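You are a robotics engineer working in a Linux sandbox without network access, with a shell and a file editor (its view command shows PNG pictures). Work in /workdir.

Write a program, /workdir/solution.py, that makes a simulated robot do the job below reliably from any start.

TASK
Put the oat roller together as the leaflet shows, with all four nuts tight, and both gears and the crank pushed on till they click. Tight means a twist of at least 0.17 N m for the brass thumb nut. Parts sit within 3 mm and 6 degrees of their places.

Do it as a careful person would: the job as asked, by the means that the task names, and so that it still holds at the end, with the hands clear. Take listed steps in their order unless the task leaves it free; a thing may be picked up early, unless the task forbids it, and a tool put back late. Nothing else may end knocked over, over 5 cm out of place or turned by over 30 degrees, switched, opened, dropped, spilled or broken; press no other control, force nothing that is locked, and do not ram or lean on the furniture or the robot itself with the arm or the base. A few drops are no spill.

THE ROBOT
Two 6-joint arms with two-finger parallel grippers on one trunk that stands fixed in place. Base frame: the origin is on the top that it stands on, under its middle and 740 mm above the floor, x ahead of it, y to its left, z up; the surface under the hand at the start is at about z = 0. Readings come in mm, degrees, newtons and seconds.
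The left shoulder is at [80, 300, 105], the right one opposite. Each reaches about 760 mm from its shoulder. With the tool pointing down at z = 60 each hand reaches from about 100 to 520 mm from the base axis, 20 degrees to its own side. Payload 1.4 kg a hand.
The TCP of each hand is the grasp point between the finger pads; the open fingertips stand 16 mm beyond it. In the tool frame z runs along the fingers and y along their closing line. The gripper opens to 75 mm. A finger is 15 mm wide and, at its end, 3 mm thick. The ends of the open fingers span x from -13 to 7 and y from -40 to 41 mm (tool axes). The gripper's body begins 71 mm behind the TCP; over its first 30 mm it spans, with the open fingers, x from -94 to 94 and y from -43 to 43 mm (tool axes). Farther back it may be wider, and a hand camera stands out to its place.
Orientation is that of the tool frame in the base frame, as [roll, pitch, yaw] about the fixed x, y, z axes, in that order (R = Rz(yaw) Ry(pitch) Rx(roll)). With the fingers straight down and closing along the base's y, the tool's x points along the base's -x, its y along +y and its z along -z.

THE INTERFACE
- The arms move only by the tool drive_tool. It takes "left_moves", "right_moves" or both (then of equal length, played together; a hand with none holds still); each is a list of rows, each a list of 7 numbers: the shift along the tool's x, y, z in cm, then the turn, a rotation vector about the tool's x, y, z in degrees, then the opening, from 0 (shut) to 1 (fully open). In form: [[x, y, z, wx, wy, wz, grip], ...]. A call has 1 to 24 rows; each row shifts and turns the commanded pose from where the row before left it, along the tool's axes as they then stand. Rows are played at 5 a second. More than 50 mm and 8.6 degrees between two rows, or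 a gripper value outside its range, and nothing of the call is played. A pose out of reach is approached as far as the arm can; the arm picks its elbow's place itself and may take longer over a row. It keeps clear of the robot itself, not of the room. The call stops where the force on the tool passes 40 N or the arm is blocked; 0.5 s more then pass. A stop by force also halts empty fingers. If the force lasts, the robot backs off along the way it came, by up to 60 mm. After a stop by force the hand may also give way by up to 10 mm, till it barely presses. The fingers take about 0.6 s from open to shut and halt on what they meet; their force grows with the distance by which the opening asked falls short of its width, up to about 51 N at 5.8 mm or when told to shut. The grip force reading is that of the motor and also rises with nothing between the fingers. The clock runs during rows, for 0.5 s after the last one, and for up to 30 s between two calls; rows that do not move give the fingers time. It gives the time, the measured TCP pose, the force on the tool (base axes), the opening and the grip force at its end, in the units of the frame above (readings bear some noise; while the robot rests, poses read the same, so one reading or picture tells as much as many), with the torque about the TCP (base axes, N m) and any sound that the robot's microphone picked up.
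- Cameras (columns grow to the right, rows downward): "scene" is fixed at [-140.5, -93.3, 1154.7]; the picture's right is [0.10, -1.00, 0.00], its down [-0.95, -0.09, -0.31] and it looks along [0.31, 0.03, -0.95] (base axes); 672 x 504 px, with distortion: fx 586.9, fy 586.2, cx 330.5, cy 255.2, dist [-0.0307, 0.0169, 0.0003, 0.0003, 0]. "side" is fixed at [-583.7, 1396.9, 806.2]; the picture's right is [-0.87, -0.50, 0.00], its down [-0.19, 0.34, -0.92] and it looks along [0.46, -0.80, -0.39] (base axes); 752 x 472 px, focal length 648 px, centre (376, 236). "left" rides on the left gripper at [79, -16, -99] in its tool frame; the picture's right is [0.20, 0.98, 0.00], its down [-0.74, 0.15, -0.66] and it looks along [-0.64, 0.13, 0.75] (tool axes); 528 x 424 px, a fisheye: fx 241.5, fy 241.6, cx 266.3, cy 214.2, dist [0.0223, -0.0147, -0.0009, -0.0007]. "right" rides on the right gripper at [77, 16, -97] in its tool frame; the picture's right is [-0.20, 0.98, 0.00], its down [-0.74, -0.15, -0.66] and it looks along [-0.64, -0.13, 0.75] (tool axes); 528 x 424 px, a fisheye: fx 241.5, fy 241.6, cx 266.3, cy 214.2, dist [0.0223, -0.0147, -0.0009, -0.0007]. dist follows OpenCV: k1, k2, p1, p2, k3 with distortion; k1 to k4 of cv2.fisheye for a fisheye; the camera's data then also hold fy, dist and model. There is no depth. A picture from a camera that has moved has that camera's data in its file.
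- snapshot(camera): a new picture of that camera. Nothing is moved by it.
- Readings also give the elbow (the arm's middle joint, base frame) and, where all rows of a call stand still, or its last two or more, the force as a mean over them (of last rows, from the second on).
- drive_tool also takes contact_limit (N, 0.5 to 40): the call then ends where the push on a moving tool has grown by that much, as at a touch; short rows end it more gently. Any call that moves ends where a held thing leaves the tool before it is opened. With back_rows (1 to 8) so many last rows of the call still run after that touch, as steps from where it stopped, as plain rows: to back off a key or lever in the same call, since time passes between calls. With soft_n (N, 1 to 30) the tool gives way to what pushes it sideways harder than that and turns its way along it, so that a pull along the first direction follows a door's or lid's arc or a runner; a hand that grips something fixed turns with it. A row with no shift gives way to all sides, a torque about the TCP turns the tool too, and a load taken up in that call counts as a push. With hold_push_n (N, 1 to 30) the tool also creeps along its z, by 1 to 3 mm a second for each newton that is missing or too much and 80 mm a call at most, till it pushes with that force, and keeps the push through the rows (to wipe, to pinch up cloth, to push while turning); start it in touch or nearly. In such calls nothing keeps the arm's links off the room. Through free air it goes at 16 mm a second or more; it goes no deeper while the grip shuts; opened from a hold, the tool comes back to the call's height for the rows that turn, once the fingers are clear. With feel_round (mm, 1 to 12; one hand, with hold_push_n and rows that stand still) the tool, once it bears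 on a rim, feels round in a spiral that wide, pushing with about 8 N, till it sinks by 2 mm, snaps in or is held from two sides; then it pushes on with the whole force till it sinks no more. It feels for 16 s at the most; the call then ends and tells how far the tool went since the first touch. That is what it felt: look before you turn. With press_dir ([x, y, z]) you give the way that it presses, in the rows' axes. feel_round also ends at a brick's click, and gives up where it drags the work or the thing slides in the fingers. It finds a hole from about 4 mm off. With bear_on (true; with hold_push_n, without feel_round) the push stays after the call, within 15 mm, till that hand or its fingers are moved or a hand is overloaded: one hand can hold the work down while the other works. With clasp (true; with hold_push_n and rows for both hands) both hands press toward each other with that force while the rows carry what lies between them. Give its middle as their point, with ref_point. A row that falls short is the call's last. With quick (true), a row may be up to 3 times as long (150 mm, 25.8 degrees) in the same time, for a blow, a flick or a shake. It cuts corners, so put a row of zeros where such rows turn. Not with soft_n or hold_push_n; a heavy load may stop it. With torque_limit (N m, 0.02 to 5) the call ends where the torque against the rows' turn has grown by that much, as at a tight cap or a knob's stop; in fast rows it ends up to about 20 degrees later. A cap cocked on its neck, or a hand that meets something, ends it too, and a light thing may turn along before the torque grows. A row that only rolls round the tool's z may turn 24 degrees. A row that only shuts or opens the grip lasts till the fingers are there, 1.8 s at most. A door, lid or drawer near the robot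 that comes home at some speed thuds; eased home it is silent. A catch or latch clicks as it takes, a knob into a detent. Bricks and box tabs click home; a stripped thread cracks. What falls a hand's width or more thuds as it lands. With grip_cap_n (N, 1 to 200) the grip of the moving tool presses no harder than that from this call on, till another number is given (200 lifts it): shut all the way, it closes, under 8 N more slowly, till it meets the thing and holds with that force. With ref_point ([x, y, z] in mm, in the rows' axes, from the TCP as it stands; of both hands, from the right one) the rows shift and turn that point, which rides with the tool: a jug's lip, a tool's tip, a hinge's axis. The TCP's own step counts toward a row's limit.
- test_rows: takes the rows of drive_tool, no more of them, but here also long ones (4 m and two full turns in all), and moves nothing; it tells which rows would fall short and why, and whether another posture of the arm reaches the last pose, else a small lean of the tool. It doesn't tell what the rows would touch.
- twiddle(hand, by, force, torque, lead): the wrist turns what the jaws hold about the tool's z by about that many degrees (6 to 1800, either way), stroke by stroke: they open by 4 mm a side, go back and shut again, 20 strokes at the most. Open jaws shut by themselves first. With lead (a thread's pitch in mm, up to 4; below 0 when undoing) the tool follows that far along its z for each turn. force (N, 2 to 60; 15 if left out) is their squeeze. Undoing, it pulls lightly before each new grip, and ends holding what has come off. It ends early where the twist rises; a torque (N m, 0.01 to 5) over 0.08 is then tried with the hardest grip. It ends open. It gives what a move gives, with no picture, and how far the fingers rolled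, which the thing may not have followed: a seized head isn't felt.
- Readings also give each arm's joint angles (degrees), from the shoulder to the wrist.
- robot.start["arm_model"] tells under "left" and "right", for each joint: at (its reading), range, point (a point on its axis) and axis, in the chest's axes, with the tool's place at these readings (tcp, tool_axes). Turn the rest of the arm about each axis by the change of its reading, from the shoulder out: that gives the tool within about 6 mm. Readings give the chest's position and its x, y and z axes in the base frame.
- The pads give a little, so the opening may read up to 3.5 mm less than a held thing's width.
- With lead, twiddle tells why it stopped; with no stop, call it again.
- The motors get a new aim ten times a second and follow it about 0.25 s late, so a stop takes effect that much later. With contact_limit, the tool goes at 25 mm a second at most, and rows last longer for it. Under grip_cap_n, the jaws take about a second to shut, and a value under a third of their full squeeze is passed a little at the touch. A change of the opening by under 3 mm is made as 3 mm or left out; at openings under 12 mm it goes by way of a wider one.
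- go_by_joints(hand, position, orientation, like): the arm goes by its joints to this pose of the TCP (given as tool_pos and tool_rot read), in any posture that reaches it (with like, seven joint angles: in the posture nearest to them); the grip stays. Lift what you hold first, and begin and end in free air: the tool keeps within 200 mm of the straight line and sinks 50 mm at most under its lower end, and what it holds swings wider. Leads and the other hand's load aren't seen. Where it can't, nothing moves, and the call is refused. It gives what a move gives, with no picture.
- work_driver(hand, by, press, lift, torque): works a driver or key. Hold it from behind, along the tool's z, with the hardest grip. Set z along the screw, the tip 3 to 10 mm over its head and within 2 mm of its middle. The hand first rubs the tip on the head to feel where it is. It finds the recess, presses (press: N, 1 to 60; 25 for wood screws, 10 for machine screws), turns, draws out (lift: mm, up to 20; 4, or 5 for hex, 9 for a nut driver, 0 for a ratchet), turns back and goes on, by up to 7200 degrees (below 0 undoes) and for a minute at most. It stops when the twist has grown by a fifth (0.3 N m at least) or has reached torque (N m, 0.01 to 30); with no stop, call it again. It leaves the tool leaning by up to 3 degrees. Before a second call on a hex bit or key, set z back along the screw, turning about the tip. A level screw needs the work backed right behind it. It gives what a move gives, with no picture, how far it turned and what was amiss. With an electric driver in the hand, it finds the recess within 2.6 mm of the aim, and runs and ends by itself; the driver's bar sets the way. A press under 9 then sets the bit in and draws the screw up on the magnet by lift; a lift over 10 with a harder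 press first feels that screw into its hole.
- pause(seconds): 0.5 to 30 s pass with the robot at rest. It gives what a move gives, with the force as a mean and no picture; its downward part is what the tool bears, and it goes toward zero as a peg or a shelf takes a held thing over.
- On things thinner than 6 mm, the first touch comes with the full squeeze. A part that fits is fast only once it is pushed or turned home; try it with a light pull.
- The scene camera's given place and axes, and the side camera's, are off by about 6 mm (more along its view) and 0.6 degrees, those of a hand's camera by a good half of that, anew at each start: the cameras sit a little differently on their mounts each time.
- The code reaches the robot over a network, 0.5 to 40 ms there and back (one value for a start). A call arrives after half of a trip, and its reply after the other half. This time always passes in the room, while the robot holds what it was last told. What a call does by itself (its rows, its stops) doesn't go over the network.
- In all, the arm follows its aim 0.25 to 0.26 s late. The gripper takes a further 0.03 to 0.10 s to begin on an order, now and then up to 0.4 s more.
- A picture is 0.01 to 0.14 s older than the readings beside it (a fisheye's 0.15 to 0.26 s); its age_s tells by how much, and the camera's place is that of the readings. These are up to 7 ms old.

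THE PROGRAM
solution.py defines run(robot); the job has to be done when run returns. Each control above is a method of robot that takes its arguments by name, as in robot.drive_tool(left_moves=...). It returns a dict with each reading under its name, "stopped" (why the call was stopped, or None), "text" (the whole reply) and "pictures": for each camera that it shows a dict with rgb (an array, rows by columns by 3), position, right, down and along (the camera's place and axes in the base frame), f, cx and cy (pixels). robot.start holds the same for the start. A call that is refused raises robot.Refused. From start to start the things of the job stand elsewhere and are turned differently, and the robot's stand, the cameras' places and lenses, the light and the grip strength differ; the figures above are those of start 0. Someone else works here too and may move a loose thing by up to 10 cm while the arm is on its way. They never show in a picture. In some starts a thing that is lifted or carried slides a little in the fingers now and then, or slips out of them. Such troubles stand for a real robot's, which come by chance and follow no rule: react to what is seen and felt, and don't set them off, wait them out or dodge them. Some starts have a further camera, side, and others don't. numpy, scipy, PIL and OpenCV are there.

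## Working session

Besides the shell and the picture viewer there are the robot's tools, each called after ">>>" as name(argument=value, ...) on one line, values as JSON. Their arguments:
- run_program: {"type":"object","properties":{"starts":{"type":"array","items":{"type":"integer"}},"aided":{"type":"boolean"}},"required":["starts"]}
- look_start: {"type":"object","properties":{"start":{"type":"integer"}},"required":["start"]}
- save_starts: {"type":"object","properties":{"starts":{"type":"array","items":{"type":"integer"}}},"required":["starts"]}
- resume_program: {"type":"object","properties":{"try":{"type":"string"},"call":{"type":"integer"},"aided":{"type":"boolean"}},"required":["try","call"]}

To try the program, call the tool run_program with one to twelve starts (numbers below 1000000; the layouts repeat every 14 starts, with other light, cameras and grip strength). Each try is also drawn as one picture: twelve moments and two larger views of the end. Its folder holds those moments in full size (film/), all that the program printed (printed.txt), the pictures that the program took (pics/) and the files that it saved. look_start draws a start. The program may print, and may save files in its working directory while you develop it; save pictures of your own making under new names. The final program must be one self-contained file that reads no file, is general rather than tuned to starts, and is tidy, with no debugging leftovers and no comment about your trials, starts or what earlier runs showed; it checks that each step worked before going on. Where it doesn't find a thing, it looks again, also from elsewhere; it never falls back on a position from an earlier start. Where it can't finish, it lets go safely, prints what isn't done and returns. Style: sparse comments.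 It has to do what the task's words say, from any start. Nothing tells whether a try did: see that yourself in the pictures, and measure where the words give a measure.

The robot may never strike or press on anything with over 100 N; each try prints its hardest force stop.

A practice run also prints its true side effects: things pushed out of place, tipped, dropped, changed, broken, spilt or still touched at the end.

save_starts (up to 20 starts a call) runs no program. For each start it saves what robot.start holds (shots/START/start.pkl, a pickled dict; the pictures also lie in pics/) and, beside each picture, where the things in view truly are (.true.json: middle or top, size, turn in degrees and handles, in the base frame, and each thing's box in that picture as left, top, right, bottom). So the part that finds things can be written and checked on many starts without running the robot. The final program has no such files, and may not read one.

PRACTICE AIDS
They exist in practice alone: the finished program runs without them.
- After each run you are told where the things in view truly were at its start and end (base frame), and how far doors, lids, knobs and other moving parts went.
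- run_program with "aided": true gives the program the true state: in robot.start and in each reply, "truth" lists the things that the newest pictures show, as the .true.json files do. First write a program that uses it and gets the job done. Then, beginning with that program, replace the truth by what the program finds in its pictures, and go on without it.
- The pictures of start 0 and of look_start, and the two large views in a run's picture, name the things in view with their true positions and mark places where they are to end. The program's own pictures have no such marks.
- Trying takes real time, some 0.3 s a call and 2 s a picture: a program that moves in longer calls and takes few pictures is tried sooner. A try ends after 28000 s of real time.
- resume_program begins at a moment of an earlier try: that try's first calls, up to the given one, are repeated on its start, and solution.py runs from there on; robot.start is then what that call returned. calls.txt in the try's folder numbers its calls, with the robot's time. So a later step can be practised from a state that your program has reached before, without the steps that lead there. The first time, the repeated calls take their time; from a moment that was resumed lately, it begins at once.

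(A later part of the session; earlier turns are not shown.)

```bash
cd /workdir; for s in 14 16 18 19; do echo "=== $s"; grep -E "DROP|TRUTH|RIGHT|RESULT|TROUBLE|swung|Traceback|Error" runs/027_start$s/log.txt | cut -c1-220; done
```

```text
=== 14
17 116   TRUTH differs ['frame [298. 209.]', 'bar [394. 218.]', 'bar [230. 408.]', 'box [476.  23.]', 'nut [343.  98.]']
27 142 DROP nut [173. 120.  81.] [ 0.5  -0.4  -0.77]
32 150 TRUTH nut believed [173. 121.  -0.] [ 0.5  -0.4  -0.77] [([343.0, 98.0, 8.0], 111.0, 0), ([253.0, 102.0, 8.0], 91.0, 0), ([256.0, 324.0, 8.0], 29.0, 0)]
33 151   TRUTH differs ['bar [394. 218.]', 'bar [230. 408.]', 'box [476.  23.]']
34 152   TRUTH differs ['bar [394. 218.]', 'bar [230. 408.]', 'box [476.  23.]']
40 170 TRUTH nut believed [151. 145.   8.] [-0. -0. -1.] [([343.0, 98.0, 8.0], 111.0, 0), ([253.0, 102.0, 8.0], 91.0, 0), ([256.0, 324.0, 8.0], 29.0, 0)]
40 170 RESULT nut upright 0
41 171   TRUTH differs ['bar [394. 218.]', 'bar [230. 408.]', 'box [476.  23.]']
50 197 DROP frame [124.  47. 136.] [ 0.76 -0.45 -0.48]
55 208 TRUTH frame believed [123.  42.  -0.] [ 0.78 -0.45 -0.44] [([300.0, 202.0, 41.0], -70.0, 0), ([95.0, -68.0, 30.0], -177.0, 95)]
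56 210   TRUTH differs ['frame [298. 209.]', 'bar [394. 218.]', 'frame [102. -68.]', 'bar [230. 408.]', 'box [476.  23.]']
57 212   TRUTH differs ['frame [298. 209.]', 'bar [394. 218.]', 'frame [102. -68.]', 'bar [230. 408.]', 'box [476.  23.]']
97 368 TROUBLE Trouble('not found: frame') 
98 376   TRUTH differs ['frame [298. 209.]', 'bar [394. 218.]', 'frame [102. -68.]', 'bar [230. 408.]', 'box [476.  23.]', 'nut [343.  98.]']
111 408 DROP bar [125.  47. 106.] [-0.64  0.53 -0.56]
116 417 TRUTH bar believed [125.  46.  -0.] [-0.64  0.53 -0.56] [([394.0, 218.0, 11.0], -4.0, 0), ([138.0, 25.0, 8.0], 16.0, 90)]
117 418   TRUTH differs ['frame [298. 209.]', 'bar [394. 218.]', 'frame [102. -68.]', 'bar [138.  25.]', 'box [476.  23.]', 'nut [343.  98.]']
118 419   TRUTH differs ['frame [298. 209.]', 'bar [394. 218.]', 'frame [102. -68.]', 'bar [138.  25.]', 'box [476.  23.]', 'nut [343.  98.]']
142 505 TRUTH bar believed [-164. -755.   10.] [-0. -0. -1.] [([394.0, 218.0, 11.0], -4.0, 0), ([138.0, 25.0, 8.0], 16.0, 90)]
142 505 RESULT bar upright 0
143 506   TRUTH differs ['frame [298. 209.]', 'bar [394. 218.]', 'frame [102. -68.]', 'bar [138.  25.]', 'box [476.  23.]']
153 535 DROP nut [149.  72.  88.] [-0.64  0.22 -0.73]
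158 544 TRUTH nut believed [149.  72.  -0.] [-0.65  0.22 -0.73] [([343.0, 98.0, 8.0], 111.0, 0), ([253.0, 102.0, 8.0], 91.0, 0), ([256.0, 324.0, 8.0], 29.0, 0)]
159 546   TRUTH differs ['frame [298. 209.]', 'bar [394. 218.]', 'frame [102. -68.]', 'bar [138.  25.]', 'box [476.  23.]']
160 547   TRUTH differs ['frame [298. 209.]', 'bar [394. 218.]', 'frame [102. -68.]', 'bar [138.  25.]', 'box [476.  23.]']
166 567 TRUTH nut believed [198. 120.  12.] [ 1. -0.  0.] [([343.0, 98.0, 8.0], 111.0, 0), ([253.0, 102.0, 8.0], 91.0, 0), ([256.0, 324.0, 8.0], 29.0, 0)]
166 567 RIGHT nut [198. 120.  12.] [ 1. -0.  0.] 90 23 None
182 650   TRUTH differs ['bar [394. 218.]', 'frame [102. -68.]', 'bar [138.  25.]', 'box [476.  23.]']
192 683   TRUTH differs ['bar [394. 218.]', 'frame [102. -68.]', 'bar [138.  25.]', 'box [476.  23.]']
193 684 TRUTH nut believed [364.  -2.  12.] [ 1.  0. -0.] [([343.0, 98.0, 8.0], 111.0, 0), ([253.0, 102.0, 8.0], 91.0, 0), ([256.0, 324.0, 8.0], 29.0, 0)]
193 685 RIGHT nut [364.  -2.  12.] [ 1.  0. -0.] 90 11 [ 0.21 -0.   -0.98]
202 705 TROUBLE Trouble('the nut slipped out of the fingers') 
204 709   TRUTH differs ['bar [394. 218.]', 'frame [102. -68.]', 'bar [138.  25.]', 'box [476.  23.]']
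205 710   TRUTH differs ['bar [394. 218.]', 'frame [102. -68.]', 'bar [138.  25.]', 'box [476.  23.]']
221 756 DROP hopper [ 436. -144.  131.] [ 0.87 -0.17 -0.47]
226 764 TRUTH hopper believed [ 438. -143.   -0.] [ 0.87 -0.18 -0.45] [([398.0, -123.0, 33.0], -92.0, 69)]
227 765   TRUTH differs ['bar [394. 218.]', 'frame [102. -68.]', 'bar [138.  25.]', 'hopper [ 398. -123.]', 'box [476.  23.]']
228 767   TRUTH differs ['bar [394. 218.]', 'frame [102. -68.]', 'bar [138.  25.]', 'hopper [ 398. -123.]', 'box [476.  23.]']
234 786 TRUTH hopper believed [ 409. -115.   33.] [ 0.    0.93 -0.36] [([398.0, -123.0, 33.0], -92.0, 69)]
234 787 RIGHT hopper [ 409. -115.   33.] [ 0.    0.93 -0.36] 122 120 [-0. -0. -1.]
254 831   TRUTH differs ['bar [394. 218.]', 'frame [102. -68.]', 'bar [132.  22.]', 'hopper [167. 112.]', 'box [476.  23.]']
262 857   TRUTH differs ['bar [394. 218.]', 'frame [102. -68.]', 'bar [132.  22.]', 'hopper [167. 112.]', 'box [476.  23.]']
263 858 TRUTH hopper believed [177. 120.  33.] [ 0.    0.93 -0.36] [([167.0, 112.0, 33.0], -50.0, 69)]
263 858 RIGHT hopper [177. 120.  33.] [ 0.    0.93 -0.36] 122 120 [-0. -0. -1.]
274 877 TROUBLE Trouble('the hopper cannot be put in place as it is held') 
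282 891   TRUTH differs ['bar [394. 218.]', 'frame [102. -68.]', 'bar [132.  22.]', 'hopper [167. 112.]', 'box [476.  23.]']
287 910   TRUTH differs ['bar [394. 218.]', 'frame [102. -68.]', 'bar [132.  22.]', 'hopper [167. 112.]', 'box [476.  23.]']
298 937 DROP frame [294. 213. 141.] [ 0.26 -0.67 -0.7 ]
303 948 TRUTH frame believed [299. 214.   0.] [ 0.26 -0.69 -0.67] [([363.0, 246.0, 15.0], -125.0, 90), ([95.0, -68.0, 30.0], -177.0, 95)]
304 949   TRUTH differs ['frame [367. 252.]', 'bar [510. 239.]', 'frame [102. -68.]', 'bar [132.  22.]', 'hopper [167. 112.]', 'box [476.  23.]']
305 951   TRUTH differs ['frame [367. 252.]', 'bar [510. 239.]', 'frame [102. -68.]', 'bar [132.  22.]', 'hopper [167. 112.]', 'box [476.  23.]']
311 971   TRUTH differs ['frame [367. 252.]', 'bar [510. 239.]', 'frame [102. -68.]', 'bar [132.  22.]', 'hopper [167. 112.]', 'box [476.  23.]']
314 978 TRUTH frame believed [373. 256.  15.] [-1. -0. -0.] [([363.0, 246.0, 15.0], -125.0, 90), ([95.0, -68.0, 30.0], -177.0, 95)]
314 979 RIGHT frame [373. 256.  15.] [-1. -0. -0.] 23 11 [-0. -0. -1.]
330 1007 swung [ 0.3  0.6  0.1  0.8 -0.   0.4] [-1.   -0.06 -0.07]
338 1028   TRUTH differs ['frame [ 452. -136.]', 'bar [510. 239.]', 'frame [102. -68.]', 'bar [132.  22.]', 'hopper [167. 112.]', 'box [476.  23.]']
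345 1057   TRUTH differs ['frame [ 452. -136.]', 'bar [510. 239.]', 'frame [102. -68.]', 'bar [132.  22.]', 'hopper [167. 112.]', 'box [476.  23.]']
346 1058 TRUTH frame believed [ 462. -120.   41.] [ 0.  0. -1.] [([451.0, -129.0, 41.0], 100.0, 0), ([95.0, -68.0, 30.0], -177.0, 95)]
346 1058 RESULT frame upright 1
347 1059   TRUTH differs ['frame [ 452. -136.]', 'bar [510. 239.]', 'frame [102. -68.]', 'bar [132.  22.]', 'hopper [167. 112.]', 'box [476.  23.]']
362 1098 DROP nut [386. -24.  90.] [ 0.23 -0.65 -0.73]
367 1109 TRUTH nut believed [387. -23.  -0.] [ 0.23 -0.65 -0.72] [([343.0, 98.0, 8.0], 111.0, 0), ([254.0, 102.0, 8.0], 95.0, 0), ([256.0, 324.0, 8.0], 29.0, 0)]
368 1110   TRUTH differs ['frame [ 452. -136.]', 'bar [510. 239.]', 'frame [102. -68.]', 'bar [132.  22.]', 'hopper [167. 112.]', 'box [476.  23.]']
369 1111   TRUTH differs ['frame [ 452. -136.]', 'bar [510. 239.]', 'frame [102. -68.]', 'bar [132.  22.]', 'hopper [167. 112.]', 'box [476.  23.]']
376 1130 TRUTH nut believed [393.  87.  12.] [ 1. -0. -0.] [([343.0, 98.0, 8.0], 111.0, 0), ([254.0, 102.0, 8.0], 95.0, 0), ([256.0, 324.0, 8.0], 29.0, 0)]
376 1131 RIGHT nut [393.  87.  12.] [ 1. -0. -0.] 90 11 [ 0.21 -0.   -0.98]
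392 1176   TRUTH differs ['bar [510. 239.]', 'frame [102. -68.]', 'bar [132.  22.]', 'hopper [167. 112.]', 'box [476.  23.]']
397 1193   TRUTH differs ['bar [510. 239.]', 'frame [102. -68.]', 'bar [132.  22.]', 'hopper [167. 112.]', 'box [476.  23.]']
398 1193 TRUTH nut believed [315. 241.   8.] [-0. -0. -1.] [([343.0, 98.0, 8.0], 111.0, 0), ([254.0, 102.0, 8.0], 95.0, 0), ([256.0, 324.0, 8.0], 29.0, 0)]
398 1193 RESULT nut upright 1
399 1194   TRUTH differs ['bar [510. 239.]', 'frame [102. -68.]', 'bar [132.  22.]', 'hopper [167. 112.]', 'box [476.  23.]']
410 1225 DROP white gear [387. -24.  70.] [ 0.43 -0.57 -0.7 ]
415 1235 TRUTH white gear believed [388. -23.  -0.] [ 0.43 -0.57 -0.7 ] [([348.0, -34.0, 6.0], 42.0, 0)]
416 1236   TRUTH differs ['frame [ 452. -136.]', 'bar [510. 239.]', 'frame [102. -68.]', 'bar [132.  22.]', 'hopper [167. 112.]', 'box [476.  23.]', 'white gear [348. -34.]']
417 1237   TRUTH differs ['frame [ 452. -136.]', 'bar [510. 239.]', 'frame [102. -68.]', 'bar [132.  22.]', 'hopper [167. 112.]', 'box [476.  23.]', 'white gear [348. -34.]']
423 1255 TRUTH white gear believed [359. -25.   6.] [-0. -0. -1.] [([348.0, -34.0, 6.0], 42.0, 0)]
423 1255 RESULT white gear upright 0
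424 1256   TRUTH differs ['frame [ 452. -136.]', 'bar [510. 239.]', 'frame [102. -68.]', 'bar [132.  22.]', 'hopper [167. 112.]', 'box [476.  23.]', 'white gear [348. -34.]']
427 1266 TROUBLE Trouble('the bar is not where it was') 
429 1270   TRUTH differs ['frame [ 452. -136.]', 'bar [510. 239.]', 'frame [102. -68.]', 'bar [132.  22.]', 'hopper [167. 112.]', 'box [476.  23.]']
430 1271   TRUTH differs ['frame [ 452. -136.]', 'bar [510. 239.]', 'frame [102. -68.]', 'bar [132.  22.]', 'hopper [167. 112.]', 'box [476.  23.]']
471 1403 DROP crank [ 436. -216.   92.] [-0.67 -0.67 -0.32]
476 1415 TRUTH crank believed [ 437. -216.    0.] [-0.67 -0.66 -0.33] [([370.0, -218.0, 11.0], 159.0, 90)]
477 1416   TRUTH differs ['frame [ 452. -136.]', 'bar [510. 239.]', 'frame [102. -68.]', 'bar [132.  22.]', 'hopper [167. 112.]', 'box [476.  23.]', 'crank [ 385. -256.]']
478 1417   TRUTH differs ['frame [ 452. -136.]', 'bar [510. 239.]', 'frame [102. -68.]', 'bar [132.  22.]', 'hopper [167. 112.]', 'box [476.  23.]', 'crank [ 385. -256.]']
484 1436 TRUTH crank believed [ 381. -211.   11.] [-0. -1. -0.] [([370.0, -218.0, 11.0], 159.0, 90)]
484 1436 RESULT crank upright 0
485 1437   TRUTH differs ['bar [510. 239.]', 'frame [102. -68.]', 'bar [132.  22.]', 'hopper [167. 112.]', 'box [476.  23.]', 'crank [ 385. -256.]']
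497 1471 DROP box [411. 287. 106.] [ 0.7   0.22 -0.68]
502 1482 TRUTH box believed [411. 288.   0.] [ 0.71  0.22 -0.67] [([390.0, 295.0, 20.0], -122.0, 0)]
503 1483   TRUTH differs ['frame [ 452. -136.]', 'bar [510. 239.]', 'frame [102. -68.]', 'bar [132.  22.]', 'hopper [167. 112.]', 'box [399. 289.]', 'crank [ 385. -256.]']
504 1485   TRUTH differs ['frame [ 452. -136.]', 'bar [510. 239.]', 'frame [102. -68.]', 'bar [132.  22.]', 'hopper [167. 112.]', 'box [399. 289.]', 'crank [ 385. -256.]']
509 1506 TRUTH box believed [401. 305.  20.] [-0. -0. -1.] [([390.0, 295.0, 20.0], -122.0, 0)]
509 1506 RESULT box upright 0
510 1507   TRUTH differs ['frame [ 452. -136.]', 'bar [510. 239.]', 'frame [102. -68.]', 'bar [132.  22.]', 'hopper [167. 112.]', 'box [399. 289.]', 'crank [ 385. -256.]']
521 1547 DROP brass gear [101.  48.  92.] [-0.5   0.49 -0.72]
527 1560 TRUTH brass gear believed [101.  49.   0.] [-0.49  0.5  -0.71] [([62.0, 5.0, 14.0], -55.0, 90)]
528 1561   TRUTH differs ['frame [ 452. -136.]', 'bar [510. 239.]', 'frame [102. -69.]', 'bar [132.  22.]', 'hopper [167. 112.]', 'box [399. 289.]', 'brass gear [62.  5.]']
529 1562   TRUTH differs ['frame [ 452. -136.]', 'bar [510. 239.]', 'frame [102. -69.]', 'bar [132.  22.]', 'hopper [167. 112.]', 'box [399. 289.]', 'brass gear [62.  5.]']
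535 1596 TROUBLE Trouble('no clear way for the left arm') 
=== 16
27 134 DROP nut [316.  23.  56.] [ 0.57 -0.06 -0.82]
32 142 TRUTH nut believed [315.  25.   0.] [ 0.57 -0.07 -0.82] [([300.0, -186.0, 8.0], -15.0, 0), ([319.0, 23.0, 8.0], 71.0, 0), ([157.0, 86.0, 8.0], 179.0, 0), ([467.0, -215.0, 8.0], 94.0, 0)]
39 156 TRUTH nut believed [310.  26.   8.] [-0. -0. -1.] [([300.0, -186.0, 8.0], -15.0, 0), ([319.0, 23.0, 8.0], 71.0, 0), ([157.0, 86.0, 8.0], 179.0, 0), ([467.0, -215.0, 8.0], 94.0, 0)]
39 156 RESULT nut upright 0
50 183 DROP frame [223. -92. 147.] [-0.32  0.62 -0.72]
55 192 TRUTH frame believed [229. -85.   0.] [-0.35  0.64 -0.68] [([411.0, -301.0, 41.0], 164.0, 0), ([291.0, -17.0, 16.0], 95.0, 89)]
56 193   TRUTH differs ['frame [292. -24.]', 'nut [325.  30.]']
57 195   TRUTH differs ['frame [292. -24.]', 'nut [325.  30.]']
81 282 TRUTH frame believed [282. -18.   8.] [0.98 0.   0.18] [([411.0, -301.0, 41.0], 164.0, 0), ([291.0, -17.0, 16.0], 95.0, 89)]
81 283 RIGHT frame [282. -18.   8.] [0.98 0.   0.18] 17 7 [-0. -0. -1.]
85 290 TROUBLE Trouble('the frame is not where it was') 
87 294   TRUTH differs ['frame [292. -24.]', 'nut [325.  30.]']
88 296   TRUTH differs ['frame [292. -24.]', 'nut [325.  30.]']
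123 414 DROP bar [124. -46. 124.] [ 0.27 -0.6  -0.76]
128 424 TRUTH bar believed [124. -45.  -0.] [ 0.27 -0.6  -0.75] [([491.0, 61.0, 11.0], -33.0, 0), ([107.0, -33.0, 11.0], -161.0, 0)]
129 425   TRUTH differs ['frame [285. -66.]', 'bar [107. -33.]', 'nut [325.  30.]']
130 426   TRUTH differs ['frame [285. -66.]', 'bar [107. -33.]', 'nut [325.  30.]']
153 511   TRUTH differs ['frame [285. -66.]', 'nut [325.  30.]']
178 594 TRUTH bar believed [ 98. -32.  11.] [-0.  0. -1.] [([491.0, 61.0, 11.0], -33.0, 0), ([107.0, -33.0, 11.0], -161.0, 0)]
178 594 RESULT bar upright 0
179 596   TRUTH differs ['frame [285. -66.]', 'nut [325.  30.]']
189 626 DROP nut [267. 120.  73.] [-0.04 -0.67 -0.74]
194 639 TRUTH nut believed [268. 119.  -0.] [-0.04 -0.68 -0.73] [([300.0, -186.0, 8.0], -15.0, 0), ([278.0, 118.0, 8.0], -15.0, 0), ([157.0, 86.0, 8.0], 179.0, 0)]
195 640   TRUTH differs ['frame [285. -66.]']
196 642   TRUTH differs ['frame [285. -66.]']
201 656 TRUTH nut believed [268. 121.   8.] [-0. -0. -1.] [([300.0, -186.0, 8.0], -15.0, 0), ([278.0, 118.0, 8.0], -15.0, 0), ([157.0, 86.0, 8.0], 179.0, 0)]
201 656 RESULT nut upright 0
202 657   TRUTH differs ['frame [285. -66.]']
212 680 DROP hopper [ 459. -456.  110.] [-0.16  0.58 -0.8 ]
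217 688 TRUTH hopper believed [ 461. -457.    0.] [-0.17  0.59 -0.79] [([468.0, -391.0, 33.0], 48.0, 69)]
218 689   TRUTH differs ['frame [285. -66.]', 'hopper [ 468. -391.]']
219 691   TRUTH differs ['frame [285. -66.]', 'hopper [ 468. -391.]']
224 707 TRUTH hopper believed [ 461. -390.   33.] [-0.    0.93 -0.36] [([468.0, -391.0, 33.0], 48.0, 69)]
224 709 RIGHT hopper [ 461. -390.   33.] [-0.    0.93 -0.36] 122 120 [-0. -0. -1.]
241 748   TRUTH differs ['frame [285. -66.]']
247 770   TRUTH differs ['frame [285. -66.]']
248 771 TRUTH hopper believed [366.  72.  38.] [ 0.  0. -1.] [([374.0, 69.0, 38.0], 40.0, 0)]
248 771 RESULT hopper upright 1
249 772   TRUTH differs ['frame [285. -66.]']
263 803 DROP frame [ 437. -408.  109.] [-0.74 -0.13 -0.66]
268 812 TRUTH frame believed [ 441. -412.    0.] [-0.77 -0.13 -0.63] [([486.0, -451.0, 8.0], 105.0, 100), ([289.0, -71.0, 8.0], -51.0, 100)]
269 813   TRUTH differs ['frame [ 488. -458.]', 'frame [285. -66.]']
270 815   TRUTH differs ['frame [ 488. -458.]', 'frame [285. -66.]']
275 829 TRUTH frame believed [ 480. -450.    8.] [ 0.98 -0.    0.18] [([486.0, -451.0, 8.0], 105.0, 100), ([289.0, -71.0, 8.0], -51.0, 100)]
275 829 RIGHT frame [ 480. -450.    8.] [ 0.98 -0.    0.18] 17 13 None
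287 854 swung [ 0.  -0.3  0.1 -1.3 -0.   0.3] [ 0.99 -0.02  0.17]
288 858 TROUBLE Trouble('the frame slipped out of the fingers') 
290 861   TRUTH differs ['frame [ 464. -371.]', 'frame [285. -66.]']
291 863   TRUTH differs ['frame [ 464. -371.]', 'frame [285. -66.]']
< truncated lines 152-194 >
...120.    0.] [-0.7  -0.26 -0.66] [([517.0, -122.0, 6.0], -83.0, 180)]
480 1406   TRUTH differs ['frame [ 464. -371.]', 'frame [286. -65.]', 'box [  97. -180.]', 'brass gear [ 517. -122.]']
481 1408   TRUTH differs ['frame [ 464. -371.]', 'frame [286. -65.]', 'box [  97. -180.]', 'brass gear [ 517. -122.]']
487 1430 TRUTH brass gear believed [ 509. -119.    6.] [-0. -0. -1.] [([517.0, -122.0, 6.0], -83.0, 180)]
487 1430 RESULT brass gear upright 0
=== 18
28 139 DROP nut [411. 119.  84.] [-0.51 -0.37 -0.77]
33 147 TRUTH nut believed [412. 119.  -0.] [-0.52 -0.38 -0.77] [([201.0, 253.0, 8.0], -12.0, 0), ([414.0, 115.0, 8.0], 93.0, 0), ([312.0, 274.0, 8.0], -173.0, 0)]
40 162 TRUTH nut believed [415. 121.   8.] [-0. -0. -1.] [([201.0, 253.0, 8.0], -12.0, 0), ([414.0, 115.0, 8.0], 93.0, 0), ([312.0, 274.0, 8.0], -173.0, 0)]
40 162 RESULT nut upright 0
55 192 DROP frame [391. 216. 120.] [-0.42 -0.67 -0.61]
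60 201 TRUTH frame believed [400. 213.   0.] [-0.44 -0.69 -0.57] [([112.0, -100.0, 41.0], 9.0, 0), ([414.0, 320.0, 15.0], -29.0, 90)]
61 202   TRUTH differs ['frame [408. 323.]']
62 204   TRUTH differs ['frame [408. 323.]']
67 218 TRUTH frame believed [415. 327.  15.] [-1. -0. -0.] [([112.0, -100.0, 41.0], 9.0, 0), ([414.0, 320.0, 15.0], -29.0, 90)]
67 219 RIGHT frame [415. 327.  15.] [-1. -0. -0.] 23 11 [-0. -0. -1.]
77 241 swung [-0.3 -0.6 -0.   0.2 -0.1 -0.6] [-1.   -0.   -0.01]
92 288 TRUTH frame believed [170. 120.  41.] [ 0. -0. -1.] [([112.0, -100.0, 41.0], 9.0, 0), ([171.0, 113.0, 41.0], 80.0, 0)]
92 288 RESULT frame upright 1
103 318 DROP bar [316. 167. 102.] [ 0.49 -0.5  -0.72]
108 328 TRUTH bar believed [317. 167.   0.] [ 0.49 -0.51 -0.71] [([339.0, 157.0, 11.0], -96.0, 0), ([337.0, 17.0, 11.0], -103.0, 0)]
109 329   TRUTH differs ['bar [339. 157.]']
110 331   TRUTH differs ['bar [339. 157.]']
115 343 TRUTH bar believed [340. 163.  10.] [-0. -0. -1.] [([339.0, 157.0, 11.0], -96.0, 0), ([337.0, 17.0, 11.0], -103.0, 0)]
115 343 RESULT bar upright 0
126 372 DROP nut [483. 192.  94.] [-0.7   0.17 -0.7 ]
131 381 TRUTH nut believed [484. 193.   0.] [-0.7   0.17 -0.69] [([201.0, 253.0, 8.0], -12.0, 0), ([548.0, 219.0, 8.0], 68.0, 0), ([312.0, 274.0, 8.0], -173.0, 0)]
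132 382   TRUTH differs ['nut [548. 219.]']
133 384   TRUTH differs ['nut [548. 219.]']
138 397 TRUTH nut believed [549. 226.   8.] [-0. -0. -1.] [([201.0, 253.0, 8.0], -12.0, 0), ([548.0, 219.0, 8.0], 68.0, 0), ([312.0, 274.0, 8.0], -173.0, 0)]
138 397 RESULT nut upright 0
152 426 DROP hopper [ 484. -242.  124.] [-0.36 -0.59 -0.72]
157 434 TRUTH hopper believed [ 486. -240.    0.] [-0.37 -0.59 -0.71] [([512.0, -278.0, 33.0], 1.0, 69)]
158 435   TRUTH differs ['hopper [ 512. -278.]']
159 436   TRUTH differs ['hopper [ 512. -278.]']
164 456 TRUTH hopper believed [ 512. -273.   33.] [ 0.    0.93 -0.36] [([512.0, -278.0, 33.0], 1.0, 69)]
164 457 RIGHT hopper [ 512. -273.   33.] [ 0.    0.93 -0.36] 122 120 [-0. -0. -1.]
190 530 TRUTH hopper believed [486.  71.  38.] [-0. -0. -1.] [([485.0, 65.0, 38.0], 120.0, 0)]
190 530 RESULT hopper upright 1
203 560 DROP frame [219.  90. 136.] [ 0.37  0.61 -0.7 ]
208 568 TRUTH frame believed [224.  86.  -0.] [ 0.4   0.63 -0.67] [([112.0, -100.0, 41.0], 9.0, 0), ([281.0, -13.0, 26.0], -178.0, 90)]
209 569   TRUTH differs ['frame [288. -13.]', 'bar [335.  -5.]']
210 571   TRUTH differs ['frame [288. -13.]', 'bar [335.  -5.]']
253 744 TROUBLE Trouble('not found: frame') 
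254 755   TRUTH differs ['frame [288. -13.]', 'bar [335.  -5.]']
266 783 DROP nut [218.  95.  60.] [ 0.41 -0.61 -0.68]
271 791 TRUTH nut believed [219.  95.   0.] [ 0.41 -0.61 -0.68] [([201.0, 253.0, 8.0], -12.0, 0), ([206.0, 127.0, 11.0], 144.0, 90), ([312.0, 274.0, 8.0], -173.0, 0)]
272 792   TRUTH differs ['frame [288. -13.]', 'bar [335.  -5.]', 'nut [206. 127.]']
273 794   TRUTH differs ['frame [288. -13.]', 'bar [335.  -5.]', 'nut [206. 127.]']
278 809 TRUTH nut believed [206. 135.  12.] [ 1. -0. -0.] [([201.0, 253.0, 8.0], -12.0, 0), ([206.0, 127.0, 11.0], 144.0, 90), ([312.0, 274.0, 8.0], -173.0, 0)]
278 809 RIGHT nut [206. 135.  12.] [ 1. -0. -0.] 90 11 [ 0.21 -0.   -0.98]
299 851   TRUTH differs ['frame [288. -13.]', 'bar [335.  -5.]']
304 863   TRUTH differs ['frame [288. -13.]', 'bar [335.  -5.]']
305 864 TRUTH nut believed [216. 119.   7.] [-0.  0. -1.] [([201.0, 253.0, 8.0], -12.0, 0), ([217.0, 112.0, 8.0], 113.0, 0), ([312.0, 274.0, 8.0], -173.0, 0)]
305 864 RESULT nut upright 1
306 865   TRUTH differs ['frame [288. -13.]', 'bar [335.  -5.]']
318 898 DROP white gear [ 460. -265.   99.] [ 0.18  0.67 -0.72]
323 908 TRUTH white gear believed [ 461. -264.    0.] [ 0.18  0.67 -0.71] [([541.0, -239.0, 6.0], -32.0, 180)]
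324 909   TRUTH differs ['frame [288. -13.]', 'bar [335.  -5.]', 'white gear [ 541. -239.]']
325 910   TRUTH differs ['frame [288. -13.]', 'bar [335.  -5.]', 'white gear [ 541. -239.]']
330 926 TRUTH white gear believed [ 541. -233.    6.] [-0. -0. -1.] [([541.0, -239.0, 6.0], -32.0, 180)]
330 926 RESULT white gear upright 0
331 927   TRUTH differs ['frame [288. -13.]', 'bar [335.  -5.]']
342 962 DROP bar [341. 167.  89.] [ 0.81 -0.24 -0.53]
347 970 TRUTH bar believed [341. 166.   0.] [ 0.81 -0.24 -0.53] [([363.0, 174.0, 8.0], -145.0, 90), ([335.0, -5.0, 11.0], -87.0, 0)]
348 972   TRUTH differs ['bar [363. 174.]', 'frame [288. -13.]', 'bar [335.  -5.]']
349 974   TRUTH differs ['bar [363. 174.]', 'frame [288. -13.]', 'bar [335.  -5.]']
355 990 TRUTH bar believed [363. 181.   8.] [ 1. -0. -0.] [([363.0, 174.0, 8.0], -145.0, 90), ([335.0, -5.0, 11.0], -87.0, 0)]
355 991 RIGHT bar [363. 181.   8.] [ 1. -0. -0.] 39 3 [ 0.53 -0.   -0.85]
374 1021   TRUTH differs ['frame [288. -13.]', 'bar [335.  -5.]']
380 1039   TRUTH differs ['frame [288. -13.]', 'bar [335.  -5.]']
381 1040 TRUTH bar believed [288. 145.  10.] [-0. -0. -1.] [([288.0, 137.0, 11.0], 20.0, 0), ([335.0, -5.0, 11.0], -87.0, 0)]
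381 1040 RESULT bar upright 1
382 1041   TRUTH differs ['frame [288. -13.]', 'bar [335.  -5.]']
393 1064 DROP crank [ 435. -285.   94.] [-0.69 -0.66  0.31]
398 1072 TRUTH crank believed [ 436. -286.   -0.] [-0.69 -0.65  0.31] [([402.0, -257.0, 11.0], 0.0, 90)]
399 1073   TRUTH differs ['frame [288. -13.]', 'bar [335.  -5.]', 'crank [ 374. -226.]']
400 1075   TRUTH differs ['frame [288. -13.]', 'bar [335.  -5.]', 'crank [ 374. -226.]']
406 1092 TRUTH crank believed [ 402. -253.   11.] [ 0.  1. -0.] [([402.0, -257.0, 11.0], 0.0, 90)]
406 1092 RESULT crank upright 0
407 1094   TRUTH differs ['frame [288. -13.]', 'bar [335.  -5.]', 'crank [ 374. -226.]']
420 1118 DROP box [ 387. -359.  104.] [-0.6  -0.17 -0.78]
425 1127 TRUTH box believed [ 389. -360.    0.] [-0.6  -0.17 -0.78] [([446.0, -391.0, 28.0], -72.0, 9)]
426 1128   TRUTH differs ['frame [288. -13.]', 'bar [335.  -5.]', 'box [ 456. -388.]', 'crank [ 374. -226.]']
427 1130   TRUTH differs ['frame [288. -13.]', 'bar [335.  -5.]', 'box [ 456. -388.]', 'crank [ 374. -226.]']
473 1332 TROUBLE Trouble('not found: box') 
474 1342   TRUTH differs ['frame [288. -13.]', 'bar [335.  -5.]', 'box [ 456. -388.]', 'crank [ 374. -226.]']
485 1370 DROP brass gear [ 386. -360.   74.] [ 0.34  0.47 -0.81]
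490 1380 TRUTH brass gear believed [ 387. -360.   -0.] [ 0.34  0.47 -0.81] []
497 1401 TRUTH brass gear believed [ 391. -349.    6.] [-0. -0. -1.] []
497 1401 RESULT brass gear upright 0
=== 19
31 147 DROP nut [195.  96.  85.] [ 0.29  0.53 -0.79]
36 155 TRUTH nut believed [195.  95.   0.] [ 0.3   0.54 -0.79] [([254.0, 171.0, 8.0], -136.0, 0), ([129.0, 36.0, 8.0], 114.0, 0), ([207.0, 99.0, 11.0], 65.0, 90)]
37 156   TRUTH differs ['nut [207.  99.]']
38 157   TRUTH differs ['nut [207.  99.]']
43 173 TRUTH nut believed [208. 104.  12.] [ 1. -0.  0.] [([254.0, 171.0, 8.0], -136.0, 0), ([129.0, 36.0, 8.0], 114.0, 0), ([207.0, 99.0, 11.0], 65.0, 90)]
43 173 RIGHT nut [208. 104.  12.] [ 1. -0.  0.] 90 22 [ 0.37 -0.   -0.93]
70 241 TRUTH nut believed [194. 120.   8.] [-0. -0. -1.] [([254.0, 171.0, 8.0], -136.0, 0), ([129.0, 36.0, 8.0], 114.0, 0), ([193.0, 115.0, 8.0], 171.0, 0)]
70 241 RESULT nut upright 1
83 281 DROP frame [488. 287. 112.] [-0.57  0.58 -0.58]
88 292 TRUTH frame believed [498. 286.   0.] [-0.61  0.58 -0.54] [([128.0, -88.0, 41.0], -92.0, 0), ([455.0, 231.0, 15.0], -7.0, 90)]
89 294   TRUTH differs ['frame [448. 232.]']
90 295   TRUTH differs ['frame [448. 232.]']
95 309 TRUTH frame believed [459. 237.  15.] [-1. -0. -0.] [([128.0, -88.0, 41.0], -92.0, 0), ([455.0, 231.0, 15.0], -7.0, 90)]
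95 310 RIGHT frame [459. 237.  15.] [-1. -0. -0.] 23 11 [-0. -0. -1.]
106 338 swung [ 0.3 -0.6  0.2  0.7 -0.   1.1] [-1.   -0.   -0.01]
120 378 TRUTH frame believed [484. 337.  41.] [-0. -0. -1.] [([128.0, -88.0, 41.0], -92.0, 0), ([481.0, 330.0, 41.0], 120.0, 0)]
120 378 RESULT frame upright 1
130 403 DROP bar [485. 217. 101.] [-0.67  0.37 -0.64]
135 413 TRUTH bar believed [486. 217.  -0.] [-0.68  0.38 -0.63] [([530.0, 240.0, 11.0], 40.0, 0), ([375.0, 371.0, 11.0], 146.0, 0)]
136 414   TRUTH differs ['bar [530. 240.]']
137 416   TRUTH differs ['bar [530. 240.]']
160 493 TRUTH bar believed [532. 247.  10.] [-0. -0. -1.] [([530.0, 240.0, 11.0], 40.0, 0), ([375.0, 371.0, 11.0], 146.0, 0)]
160 493 RESULT bar upright 0
174 525 DROP nut [195.  96.  63.] [-0.02 -0.77 -0.63]
179 537 TRUTH nut believed [196.  96.  -0.] [-0.01 -0.78 -0.63] [([254.0, 171.0, 8.0], -136.0, 0), ([129.0, 36.0, 8.0], 114.0, 0), ([224.0, 110.0, 11.0], 73.0, 90)]
180 538   TRUTH differs ['nut [224. 110.]']
181 539   TRUTH differs ['nut [224. 110.]']
222 686 TROUBLE Trouble('not found: nut') 
223 693   TRUTH differs ['nut [224. 110.]']
232 716 DROP hopper [ 459. -193.  143.] [ 0.57 -0.3  -0.77]
237 725 TRUTH hopper believed [ 463. -192.    0.] [ 0.59 -0.29 -0.76] []
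244 743 TRUTH hopper believed [ 686. -206.   38.] [-0. -0.  1.] []
244 744 RIGHT hopper [ 686. -206.   38.] [-0. -0.  1.] 32 14 [ 0.99 -0.   -0.11]
260 781   TRUTH differs ['hopper [487.  67.]', 'nut [224. 110.]']
268 805   TRUTH differs ['hopper [486.  65.]', 'nut [224. 110.]']
269 807 TRUTH hopper believed [490.  71.  51.] [ 0.99 -0.   -0.11] [([486.0, 65.0, 51.0], -13.0, 84)]
269 807 RIGHT hopper [490.  71.  51.] [ 0.99 -0.   -0.11] 131 106 [-0. -0. -1.]
287 851   TRUTH differs ['nut [224. 110.]']
293 872   TRUTH differs ['nut [224. 110.]']
294 873 TRUTH hopper believed [483.  47.  38.] [ 0. -0. -1.] [([483.0, 42.0, 38.0], -81.0, 0)]
294 873 RESULT hopper upright 2
295 874   TRUTH differs ['nut [224. 110.]']
304 896 DROP frame [439. 239. 139.] [-0.51  0.37 -0.78]
309 906 TRUTH frame believed [447. 239.  -0.] [-0.52  0.41 -0.75] [([128.0, -88.0, 41.0], -92.0, 0), ([452.0, 217.0, 15.0], 17.0, 90)]
310 907   TRUTH differs ['frame [445. 215.]', 'nut [224. 110.]']
311 908   TRUTH differs ['frame [445. 215.]', 'nut [224. 110.]']
316 925 TRUTH frame believed [455. 223.  15.] [-1. -0. -0.] [([128.0, -88.0, 41.0], -92.0, 0), ([452.0, 217.0, 15.0], 17.0, 90)]
316 925 RIGHT frame [455. 223.  15.] [-1. -0. -0.] 23 13 None
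352 1006 swung [-0.2 -0.6 -0.   1.1 -0.1  0.8] [-1. -0. -0.]
359 1024   TRUTH differs ['frame [499. 402.]', 'nut [230. 104.]']
364 1039   TRUTH differs ['frame [499. 402.]', 'nut [230. 104.]']
365 1040 TRUTH frame believed [508. 410.  15.] [-1. -0. -0.] [([128.0, -88.0, 41.0], -92.0, 0), ([506.0, 402.0, 15.0], -3.0, 90)]
365 1040 RIGHT frame [508. 410.  15.] [-1. -0. -0.] 23 11 [-0. -0. -1.]
380 1068 swung [ 0.3 -0.9  0.1  1.1 -0.1  0.4] [-1.   -0.   -0.01]
388 1091   TRUTH differs ['nut [230. 104.]']
395 1113   TRUTH differs ['nut [230. 104.]']
396 1114 TRUTH frame believed [314. 239.  41.] [-0. -0. -1.] [([128.0, -88.0, 41.0], -92.0, 0), ([313.0, 234.0, 41.0], -140.0, 0)]
396 1114 RESULT frame upright 2
397 1115   TRUTH differs ['nut [230. 104.]']
408 1151 DROP nut [460. 191.  90.] [-0.12  0.59 -0.8 ]
413 1162 TRUTH nut believed [460. 191.   0.] [-0.12  0.6  -0.79] [([254.0, 171.0, 8.0], -136.0, 0), ([129.0, 36.0, 8.0], 114.0, 0), ([230.0, 104.0, 8.0], 12.0, 0)]
414 1163   TRUTH differs ['nut [230. 104.]']
415 1165   TRUTH differs ['nut [230. 104.]']
420 1180 TRUTH nut believed [469. 187.   8.] [-0. -0. -1.] [([254.0, 171.0, 8.0], -136.0, 0), ([129.0, 36.0, 8.0], 114.0, 0), ([230.0, 104.0, 8.0], 12.0, 0)]
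420 1180 RESULT nut upright 0
421 1181   TRUTH differs ['nut [230. 104.]']
431 1210 DROP white gear [ 459. -191.   94.] [-0.44 -0.4  -0.8 ]
436 1221 TRUTH white gear believed [ 459. -191.    0.] [-0.44 -0.41 -0.8 ] [([588.0, -225.0, 6.0], 66.0, 0)]
437 1222   TRUTH differs ['white gear [ 588. -225.]', 'nut [230. 104.]']
438 1224   TRUTH differs ['white gear [ 588. -225.]', 'nut [230. 104.]']
444 1243 TRUTH white gear believed [ 591. -220.    6.] [-0. -0. -1.] [([588.0, -225.0, 6.0], 66.0, 0)]
444 1243 RESULT white gear upright 0
445 1244   TRUTH differs ['nut [230. 104.]']
459 1275 DROP bar [486. 312. 100.] [ 0.71 -0.16 -0.68]
464 1283 TRUTH bar believed [487. 312.  -0.] [ 0.72 -0.16 -0.68] [([474.0, 316.0, 8.0], -57.0, 90), ([375.0, 371.0, 11.0], 146.0, 0)]
465 1284   TRUTH differs ['bar [474. 316.]', 'nut [230. 104.]']
466 1286   TRUTH differs ['bar [474. 316.]', 'nut [230. 104.]']
491 1378 TRUTH bar believed [482. 313.   8.] [ 1. -0. -0.] [([474.0, 316.0, 8.0], -57.0, 90), ([375.0, 371.0, 11.0], 146.0, 0)]
491 1379 RIGHT bar [482. 313.   8.] [ 1. -0. -0.] 39 29 [ 0.53 -0.   -0.85]
506 1414   TRUTH differs ['bar [534. 424.]', 'nut [230. 104.]']
511 1426   TRUTH differs ['bar [534. 424.]', 'nut [230. 104.]']
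512 1427 TRUTH bar believed [536. 430.   8.] [ 1. -0. -0.] [([534.0, 424.0, 8.0], -21.0, 90), ([375.0, 371.0, 11.0], 146.0, 0)]
512 1428 RIGHT bar [536. 430.   8.] [ 1. -0. -0.] 39 29 [ 0.53 -0.   -0.85]
531 1469   TRUTH differs ['nut [230. 104.]']
536 1486   TRUTH differs ['nut [230. 104.]']
537 1487 TRUTH bar believed [502. 428.  10.] [-0. -0. -1.] [([500.0, 423.0, 11.0], 37.0, 0), ([375.0, 371.0, 11.0], 146.0, 0)]
537 1487 RESULT bar upright 2
538 1488   TRUTH differs ['nut [230. 104.]']
550 1516 DROP crank [ 459. -191.  103.] [ 0.06 -0.77  0.63]
555 1527 TRUTH crank believed [ 460. -191.   -0.] [ 0.07 -0.77  0.63] [([450.0, -222.0, 11.0], -44.0, 90)]
556 1529   TRUTH differs ['crank [ 451. -181.]', 'nut [230. 104.]']
557 1530   TRUTH differs ['crank [ 451. -181.]', 'nut [230. 104.]']
563 1550 TRUTH crank believed [ 453. -218.   11.] [-0.  1. -0.] [([450.0, -222.0, 11.0], -44.0, 90)]
563 1550 RESULT crank upright 0
564 1551   TRUTH differs ['crank [ 451. -181.]', 'nut [230. 104.]']
574 1585 DROP box [460. 312. 124.] [ 0.5   0.32 -0.81]
579 1596 TRUTH box believed [462. 311.  -0.] [ 0.5   0.31 -0.81] [([169.0, 113.0, 20.0], 79.0, 0)]
580 1597   TRUTH differs ['box [159. 115.]', 'crank [ 451. -181.]', 'nut [470. 369.]']
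581 1599   TRUTH differs ['box [159. 115.]', 'crank [ 451. -181.]', 'nut [470. 369.]']
587 1623 TRUTH box believed [169. 118.  20.] [-0. -0. -1.] [([169.0, 113.0, 20.0], 79.0, 0)]
587 1623 RESULT box upright 0
588 1624   TRUTH differs ['crank [ 451. -181.]', 'nut [470. 369.]']
589 1630 TROUBLE Trouble('the right arm was stopped on its way: out of reach') 
```

```bash
cd /workdir; cat lg.sh; cat mont.py; W=200 sh lg.sh 027_start19 179 222 all | head -80; ls runs/027_start19 | head -20; ls runs/027_start19/ov | head -300 | tr '\n' ' '
```

```text
# lg.sh RUN FROM TO [all]: compact log between two call numbers
awk -v a=$2 -v b=$3 '$1 ~ /^[0-9]+$/ && $1>=a && $1<=b {$2=""; print}' runs/$1/log.txt | { if [ -z "$4" ]; then grep -vE "  look|  scene|settle|  ! .\"stopped in"; else cat; fi; } | sed -E 's/([0-9]\.[0-9]{2})[0-9]+/\1/g; s/stopped in row [0-9]+ \([a-z]+ hand\)://; s/the force on the tool changed.*/CONTACT/' | cut -c1-${W:-200}
import sys, cv2, numpy as np
# mont.py DIR cols scale n1 n2 ... [crop=x0,y0,x1,y1]
d, cols, sc = sys.argv[1], int(sys.argv[2]), float(sys.argv[3])
crop = next((list(map(int, a[5:].split(','))) for a in sys.argv[4:] if a.startswith('crop=')), None)
ims = []
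for n in sys.argv[4:]:
    if n.startswith('crop='): continue
    dd, n = (n.split(':') if ':' in n else (d, n))
    im = cv2.imread('runs/%s/ov/%s.jpg' % (dd, n))
    if im is None: print('none', n); continue
    if crop: im = im[crop[1]:crop[3], crop[0]:crop[2]]
    im = cv2.resize(im, None, fx=sc, fy=sc, interpolation=cv2.INTER_AREA if sc < 1 else cv2.INTER_CUBIC)
    cv2.putText(im, n, (5, 20), 0, 0.7, (255, 255, 0), 2); ims.append(im)
while len(ims) % cols: ims.append(0 * ims[0])
cv2.imwrite('/tmp/m.png', np.vstack([np.hstack(ims[i:i + cols]) for i in range(0, len(ims), cols)]))
179  TRUTH nut believed [196. 96. -0.] [-0.01 -0.78 -0.63] [([254.0, 171.0, 8.0], -136.0, 0), ([129.0, 36.0, 8.0], 114.0, 0), ([224.0, 110.0, 11.0], 73.0, 90)]
180  scene bas65 lid90 hop81 fra89 fra88 cra80 flu82 bla80 box79 cra-- bar87 bar85 whi-- bra100 nut89 nut86 nut84
180  TRUTH differs ['nut [224. 110.]']
180  GONE nut True None [196. 96. -0.]
181  scene bas64 lid92 hop82 fra89 fra90 cra80 flu81 bla81 box78 cra-- bar86 bar85 whi-- bra100 nut89 nut86 nut82
181  TRUTH differs ['nut [224. 110.]']
181  cand nut [0.95 0.66 0.38 0.51] [226. 113. 8.] [-0. -0. -1.] 0
181  cand nut [0.84 0.42 0.37 0.52] [226. 113. 8.] [-0. -0. -1.] 0
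181  cand nut [0.59 0.42 0.14 0.47] [312. 141. 8.] [-0. -0. 1.] 0
181  find nut [226. 113.] 0 1.00
181  rest [-0. -0. -1.]
183  look left pic183 [0.4 0.1] bas64 hop79 fra97 fra100 cra66 bla47 box57 bar93 nut81 nut49 F84
183  cand nut [0.88 0.68 0.33 0.47] [228. 114. 8.] [-0. -0. -1.] 0
183  cand nut [0.89 0.67 0.35 0.46] [228. 114. 8.] [-0. -0. -1.] 0
183  cand nut [1.02 0.25 0.55 0.61] [130. 39. 8.] [-0. -0. -1.] 0
183  cand nut [0.94 0.32 0.45 0.6 ] [133. 45. 12.] [ 1. -0. -0.] -113
183  find nut --
183  rest [-0. -0. -1.]
186  look right pic186 [1.1 0.2] bas70 hop80 fra87 cra82 bla85 box84 nut95 nut88 nut97 F95
186  cand nut [0.83 0.65 0.29 0.47] [228. 114. 8.] [-0. -0. -1.] 0
186  cand nut [0.82 0.63 0.28 0.47] [228. 114. 8.] [-0. -0. -1.] 0
186  cand nut [0.74 0.67 0.2 0.45] [225. 113. 12.] [ 1. -0. 0.] 24
186  find nut --
186  rest [-0. -0. -1.]
189  look left pic189 [0.4 0.1] bas63 lid76 hop46 fra72 fra78 cra55 flu53 bla60 box58 cra73 bar69 bar81 whi77 bra84 nut73 nut75 F85
191  look left pic191 [0.5 0.1] bas66 lid85 fra79 cra40 flu51 bla76 cra66 whi73 bra74 nut49 F81
193  look left pic193 [0.1 0.1] bas64 hop41 fra80 fra100 box68 bar90 bar67 nut82 nut71 nut81 F67
196  look right pic196 [0.3 0.1] bas79 lid92 hop81 fra85 fra88 cra74 flu65 bla82 box82 bar89 bar91 bra94 nut82 nut70 nut85 F78
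198  look right pic198 [0.7 0.3] bas71 fra82 fra85 box79 bar78 bar96 whi76 nut80 nut80 F97
200  look right pic200 [0.6 0.1] bas75 lid97 hop82 fra88 cra82 flu66 bla74 whi96 bra92 nut81 F93
200  find nut --
200  rest [-0. -0. -1.]
203  look left pic203 [1.1 0.2] bas75 lid86 hop57 fra80 cra63 flu53 bla66 cra68 whi83 bra83 nut56 F73
205  look left pic205 [0.9 0.1] bas75 lid43 hop53 fra80 fra74 cra45 bla58 box69 bar94 nut63 nut71 nut76 F85
208  look right pic208 [0.1 0.1] bas89 hop71 fra81 fra86 box77 cra77 bar96 bar85 whi77 bra81 nut86 nut71 nut66 F69
210  look right pic210 [0.5 0.1] bas78 lid86 hop83 fra88 cra69 flu70 bla73 box90 bar86 bra95 nut80 nut88 F61
210  cand nut [0.83 0.7 0.27 0.47] [228. 114. 8.] [-0. -0. -1.] 0
210  cand nut [0.85 0.7 0.28 0.48] [228. 115. 8.] [-0. -0. -1.] 0
210  find nut --
210  rest [-0. -0. -1.]
214  look left pic214 [0.7 0.2] bas66 hop45 fra81 cra47 flu50 bla79 box79 bar73 bar77 nut79 nut58 F78
216  look left pic216 [0.1 0.1] bas98 fra77 fra100 bar86 nut72 F99
220  look right pic220 [0.3 0.3] bas75 lid90 hop78 fra77 cra82 flu57 bla61 box86 cra85 bar90 whi83 nut81 nut77 F73
222  look right pic222 [0.4 0.2] lid95 fra78 bla75 cra79 whi98 nut78 F99
222  cand nut [0.86 0.7 0.29 0.48] [228. 114. 8.] [-0. -0. -1.] 0
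222  cand nut [0.85 0.7 0.28 0.48] [228. 114. 8.] [-0. -0. -1.] 0
222  cand nut [1.16 0.22 0.68 0.65] [130. 41. 8.] [-0. -0. -1.] 0
222  cand nut [0.68 0.68 0.13 0.46] [225. 112. 12.] [ 1. -0. 0.] 26
222  find nut --
222  rest [-0. -0. -1.]
222  TROUBLE Trouble('not found: nut')
calls.txt
ck_drop121.pkl
ck_drop161.pkl
ck_drop17.pkl
ck_drop223.pkl
ck_drop295.pkl
ck_drop397.pkl
ck_drop421.pkl
ck_drop445.pkl
ck_drop538.pkl
ck_drop564.pkl
ck_drop588.pkl
ck_drop71.pkl
film
film.png
log.txt
ov
pics
printed.txt
solution.py
104.jpg 109.jpg 116.jpg 118.jpg 12.jpg 123.jpg 125.jpg 129.jpg 139.jpg 14.jpg 141.jpg 143.jpg 145.jpg 147.jpg 150.jpg 152.jpg 154.jpg 157.jpg 159.jpg 16.jpg 163.jpg 165.jpg 173.jpg 183.jpg 186.jpg 189.jpg 191.jpg 193.jpg 196.jpg 198.jpg 20.jpg 200.jpg 203.jpg 205.jpg 208.jpg 210.jpg 214.jpg 216.jpg 22.jpg 220.jpg 222.jpg 225.jpg 227.jpg 231.jpg 241.jpg 243.jpg 246.jpg 248.jpg 252.jpg 255.jpg 264.jpg 267.jpg 272.jpg 274.jpg 279.jpg 282.jpg 290.jpg 292.jpg 297.jpg 299.jpg 30.jpg 303.jpg 313.jpg 315.jpg 319.jpg 321.jpg 330.jpg 332.jpg 337.jpg 339.jpg 341.jpg 350.jpg 354.jpg 361.jpg 363.jpg 367.jpg 369.jpg 378.jpg 383.jpg 390.jpg 394.jpg 40.jpg 400.jpg 402.jpg 407.jpg 417.jpg 419.jpg 42.jpg 424.jpg 426.jpg 430.jpg 440.jpg 443.jpg 448.jpg 450.jpg 458.jpg 468.jpg 47.jpg 471.jpg 474.jpg 476.jpg 478.jpg 481.jpg 483.jpg 485.jpg 488.jpg 49.jpg 490.jpg 493.jpg 495.jpg 499.jpg 5.jpg 501.jpg 508.jpg 510.jpg 514.jpg 516.jpg 523.jpg 526.jpg 533.jpg 535.jpg 541.jpg 543.jpg 549.jpg 559.jpg 56.jpg 562.jpg 567.jpg 569.jpg 573.jpg 58.jpg 583.jpg 586.jpg 65.jpg 68.jpg 7.jpg 74.jpg 76.jpg 81.jpg 9.jpg 92.jpg 94.jpg 97.jpg 99.jpg 
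```

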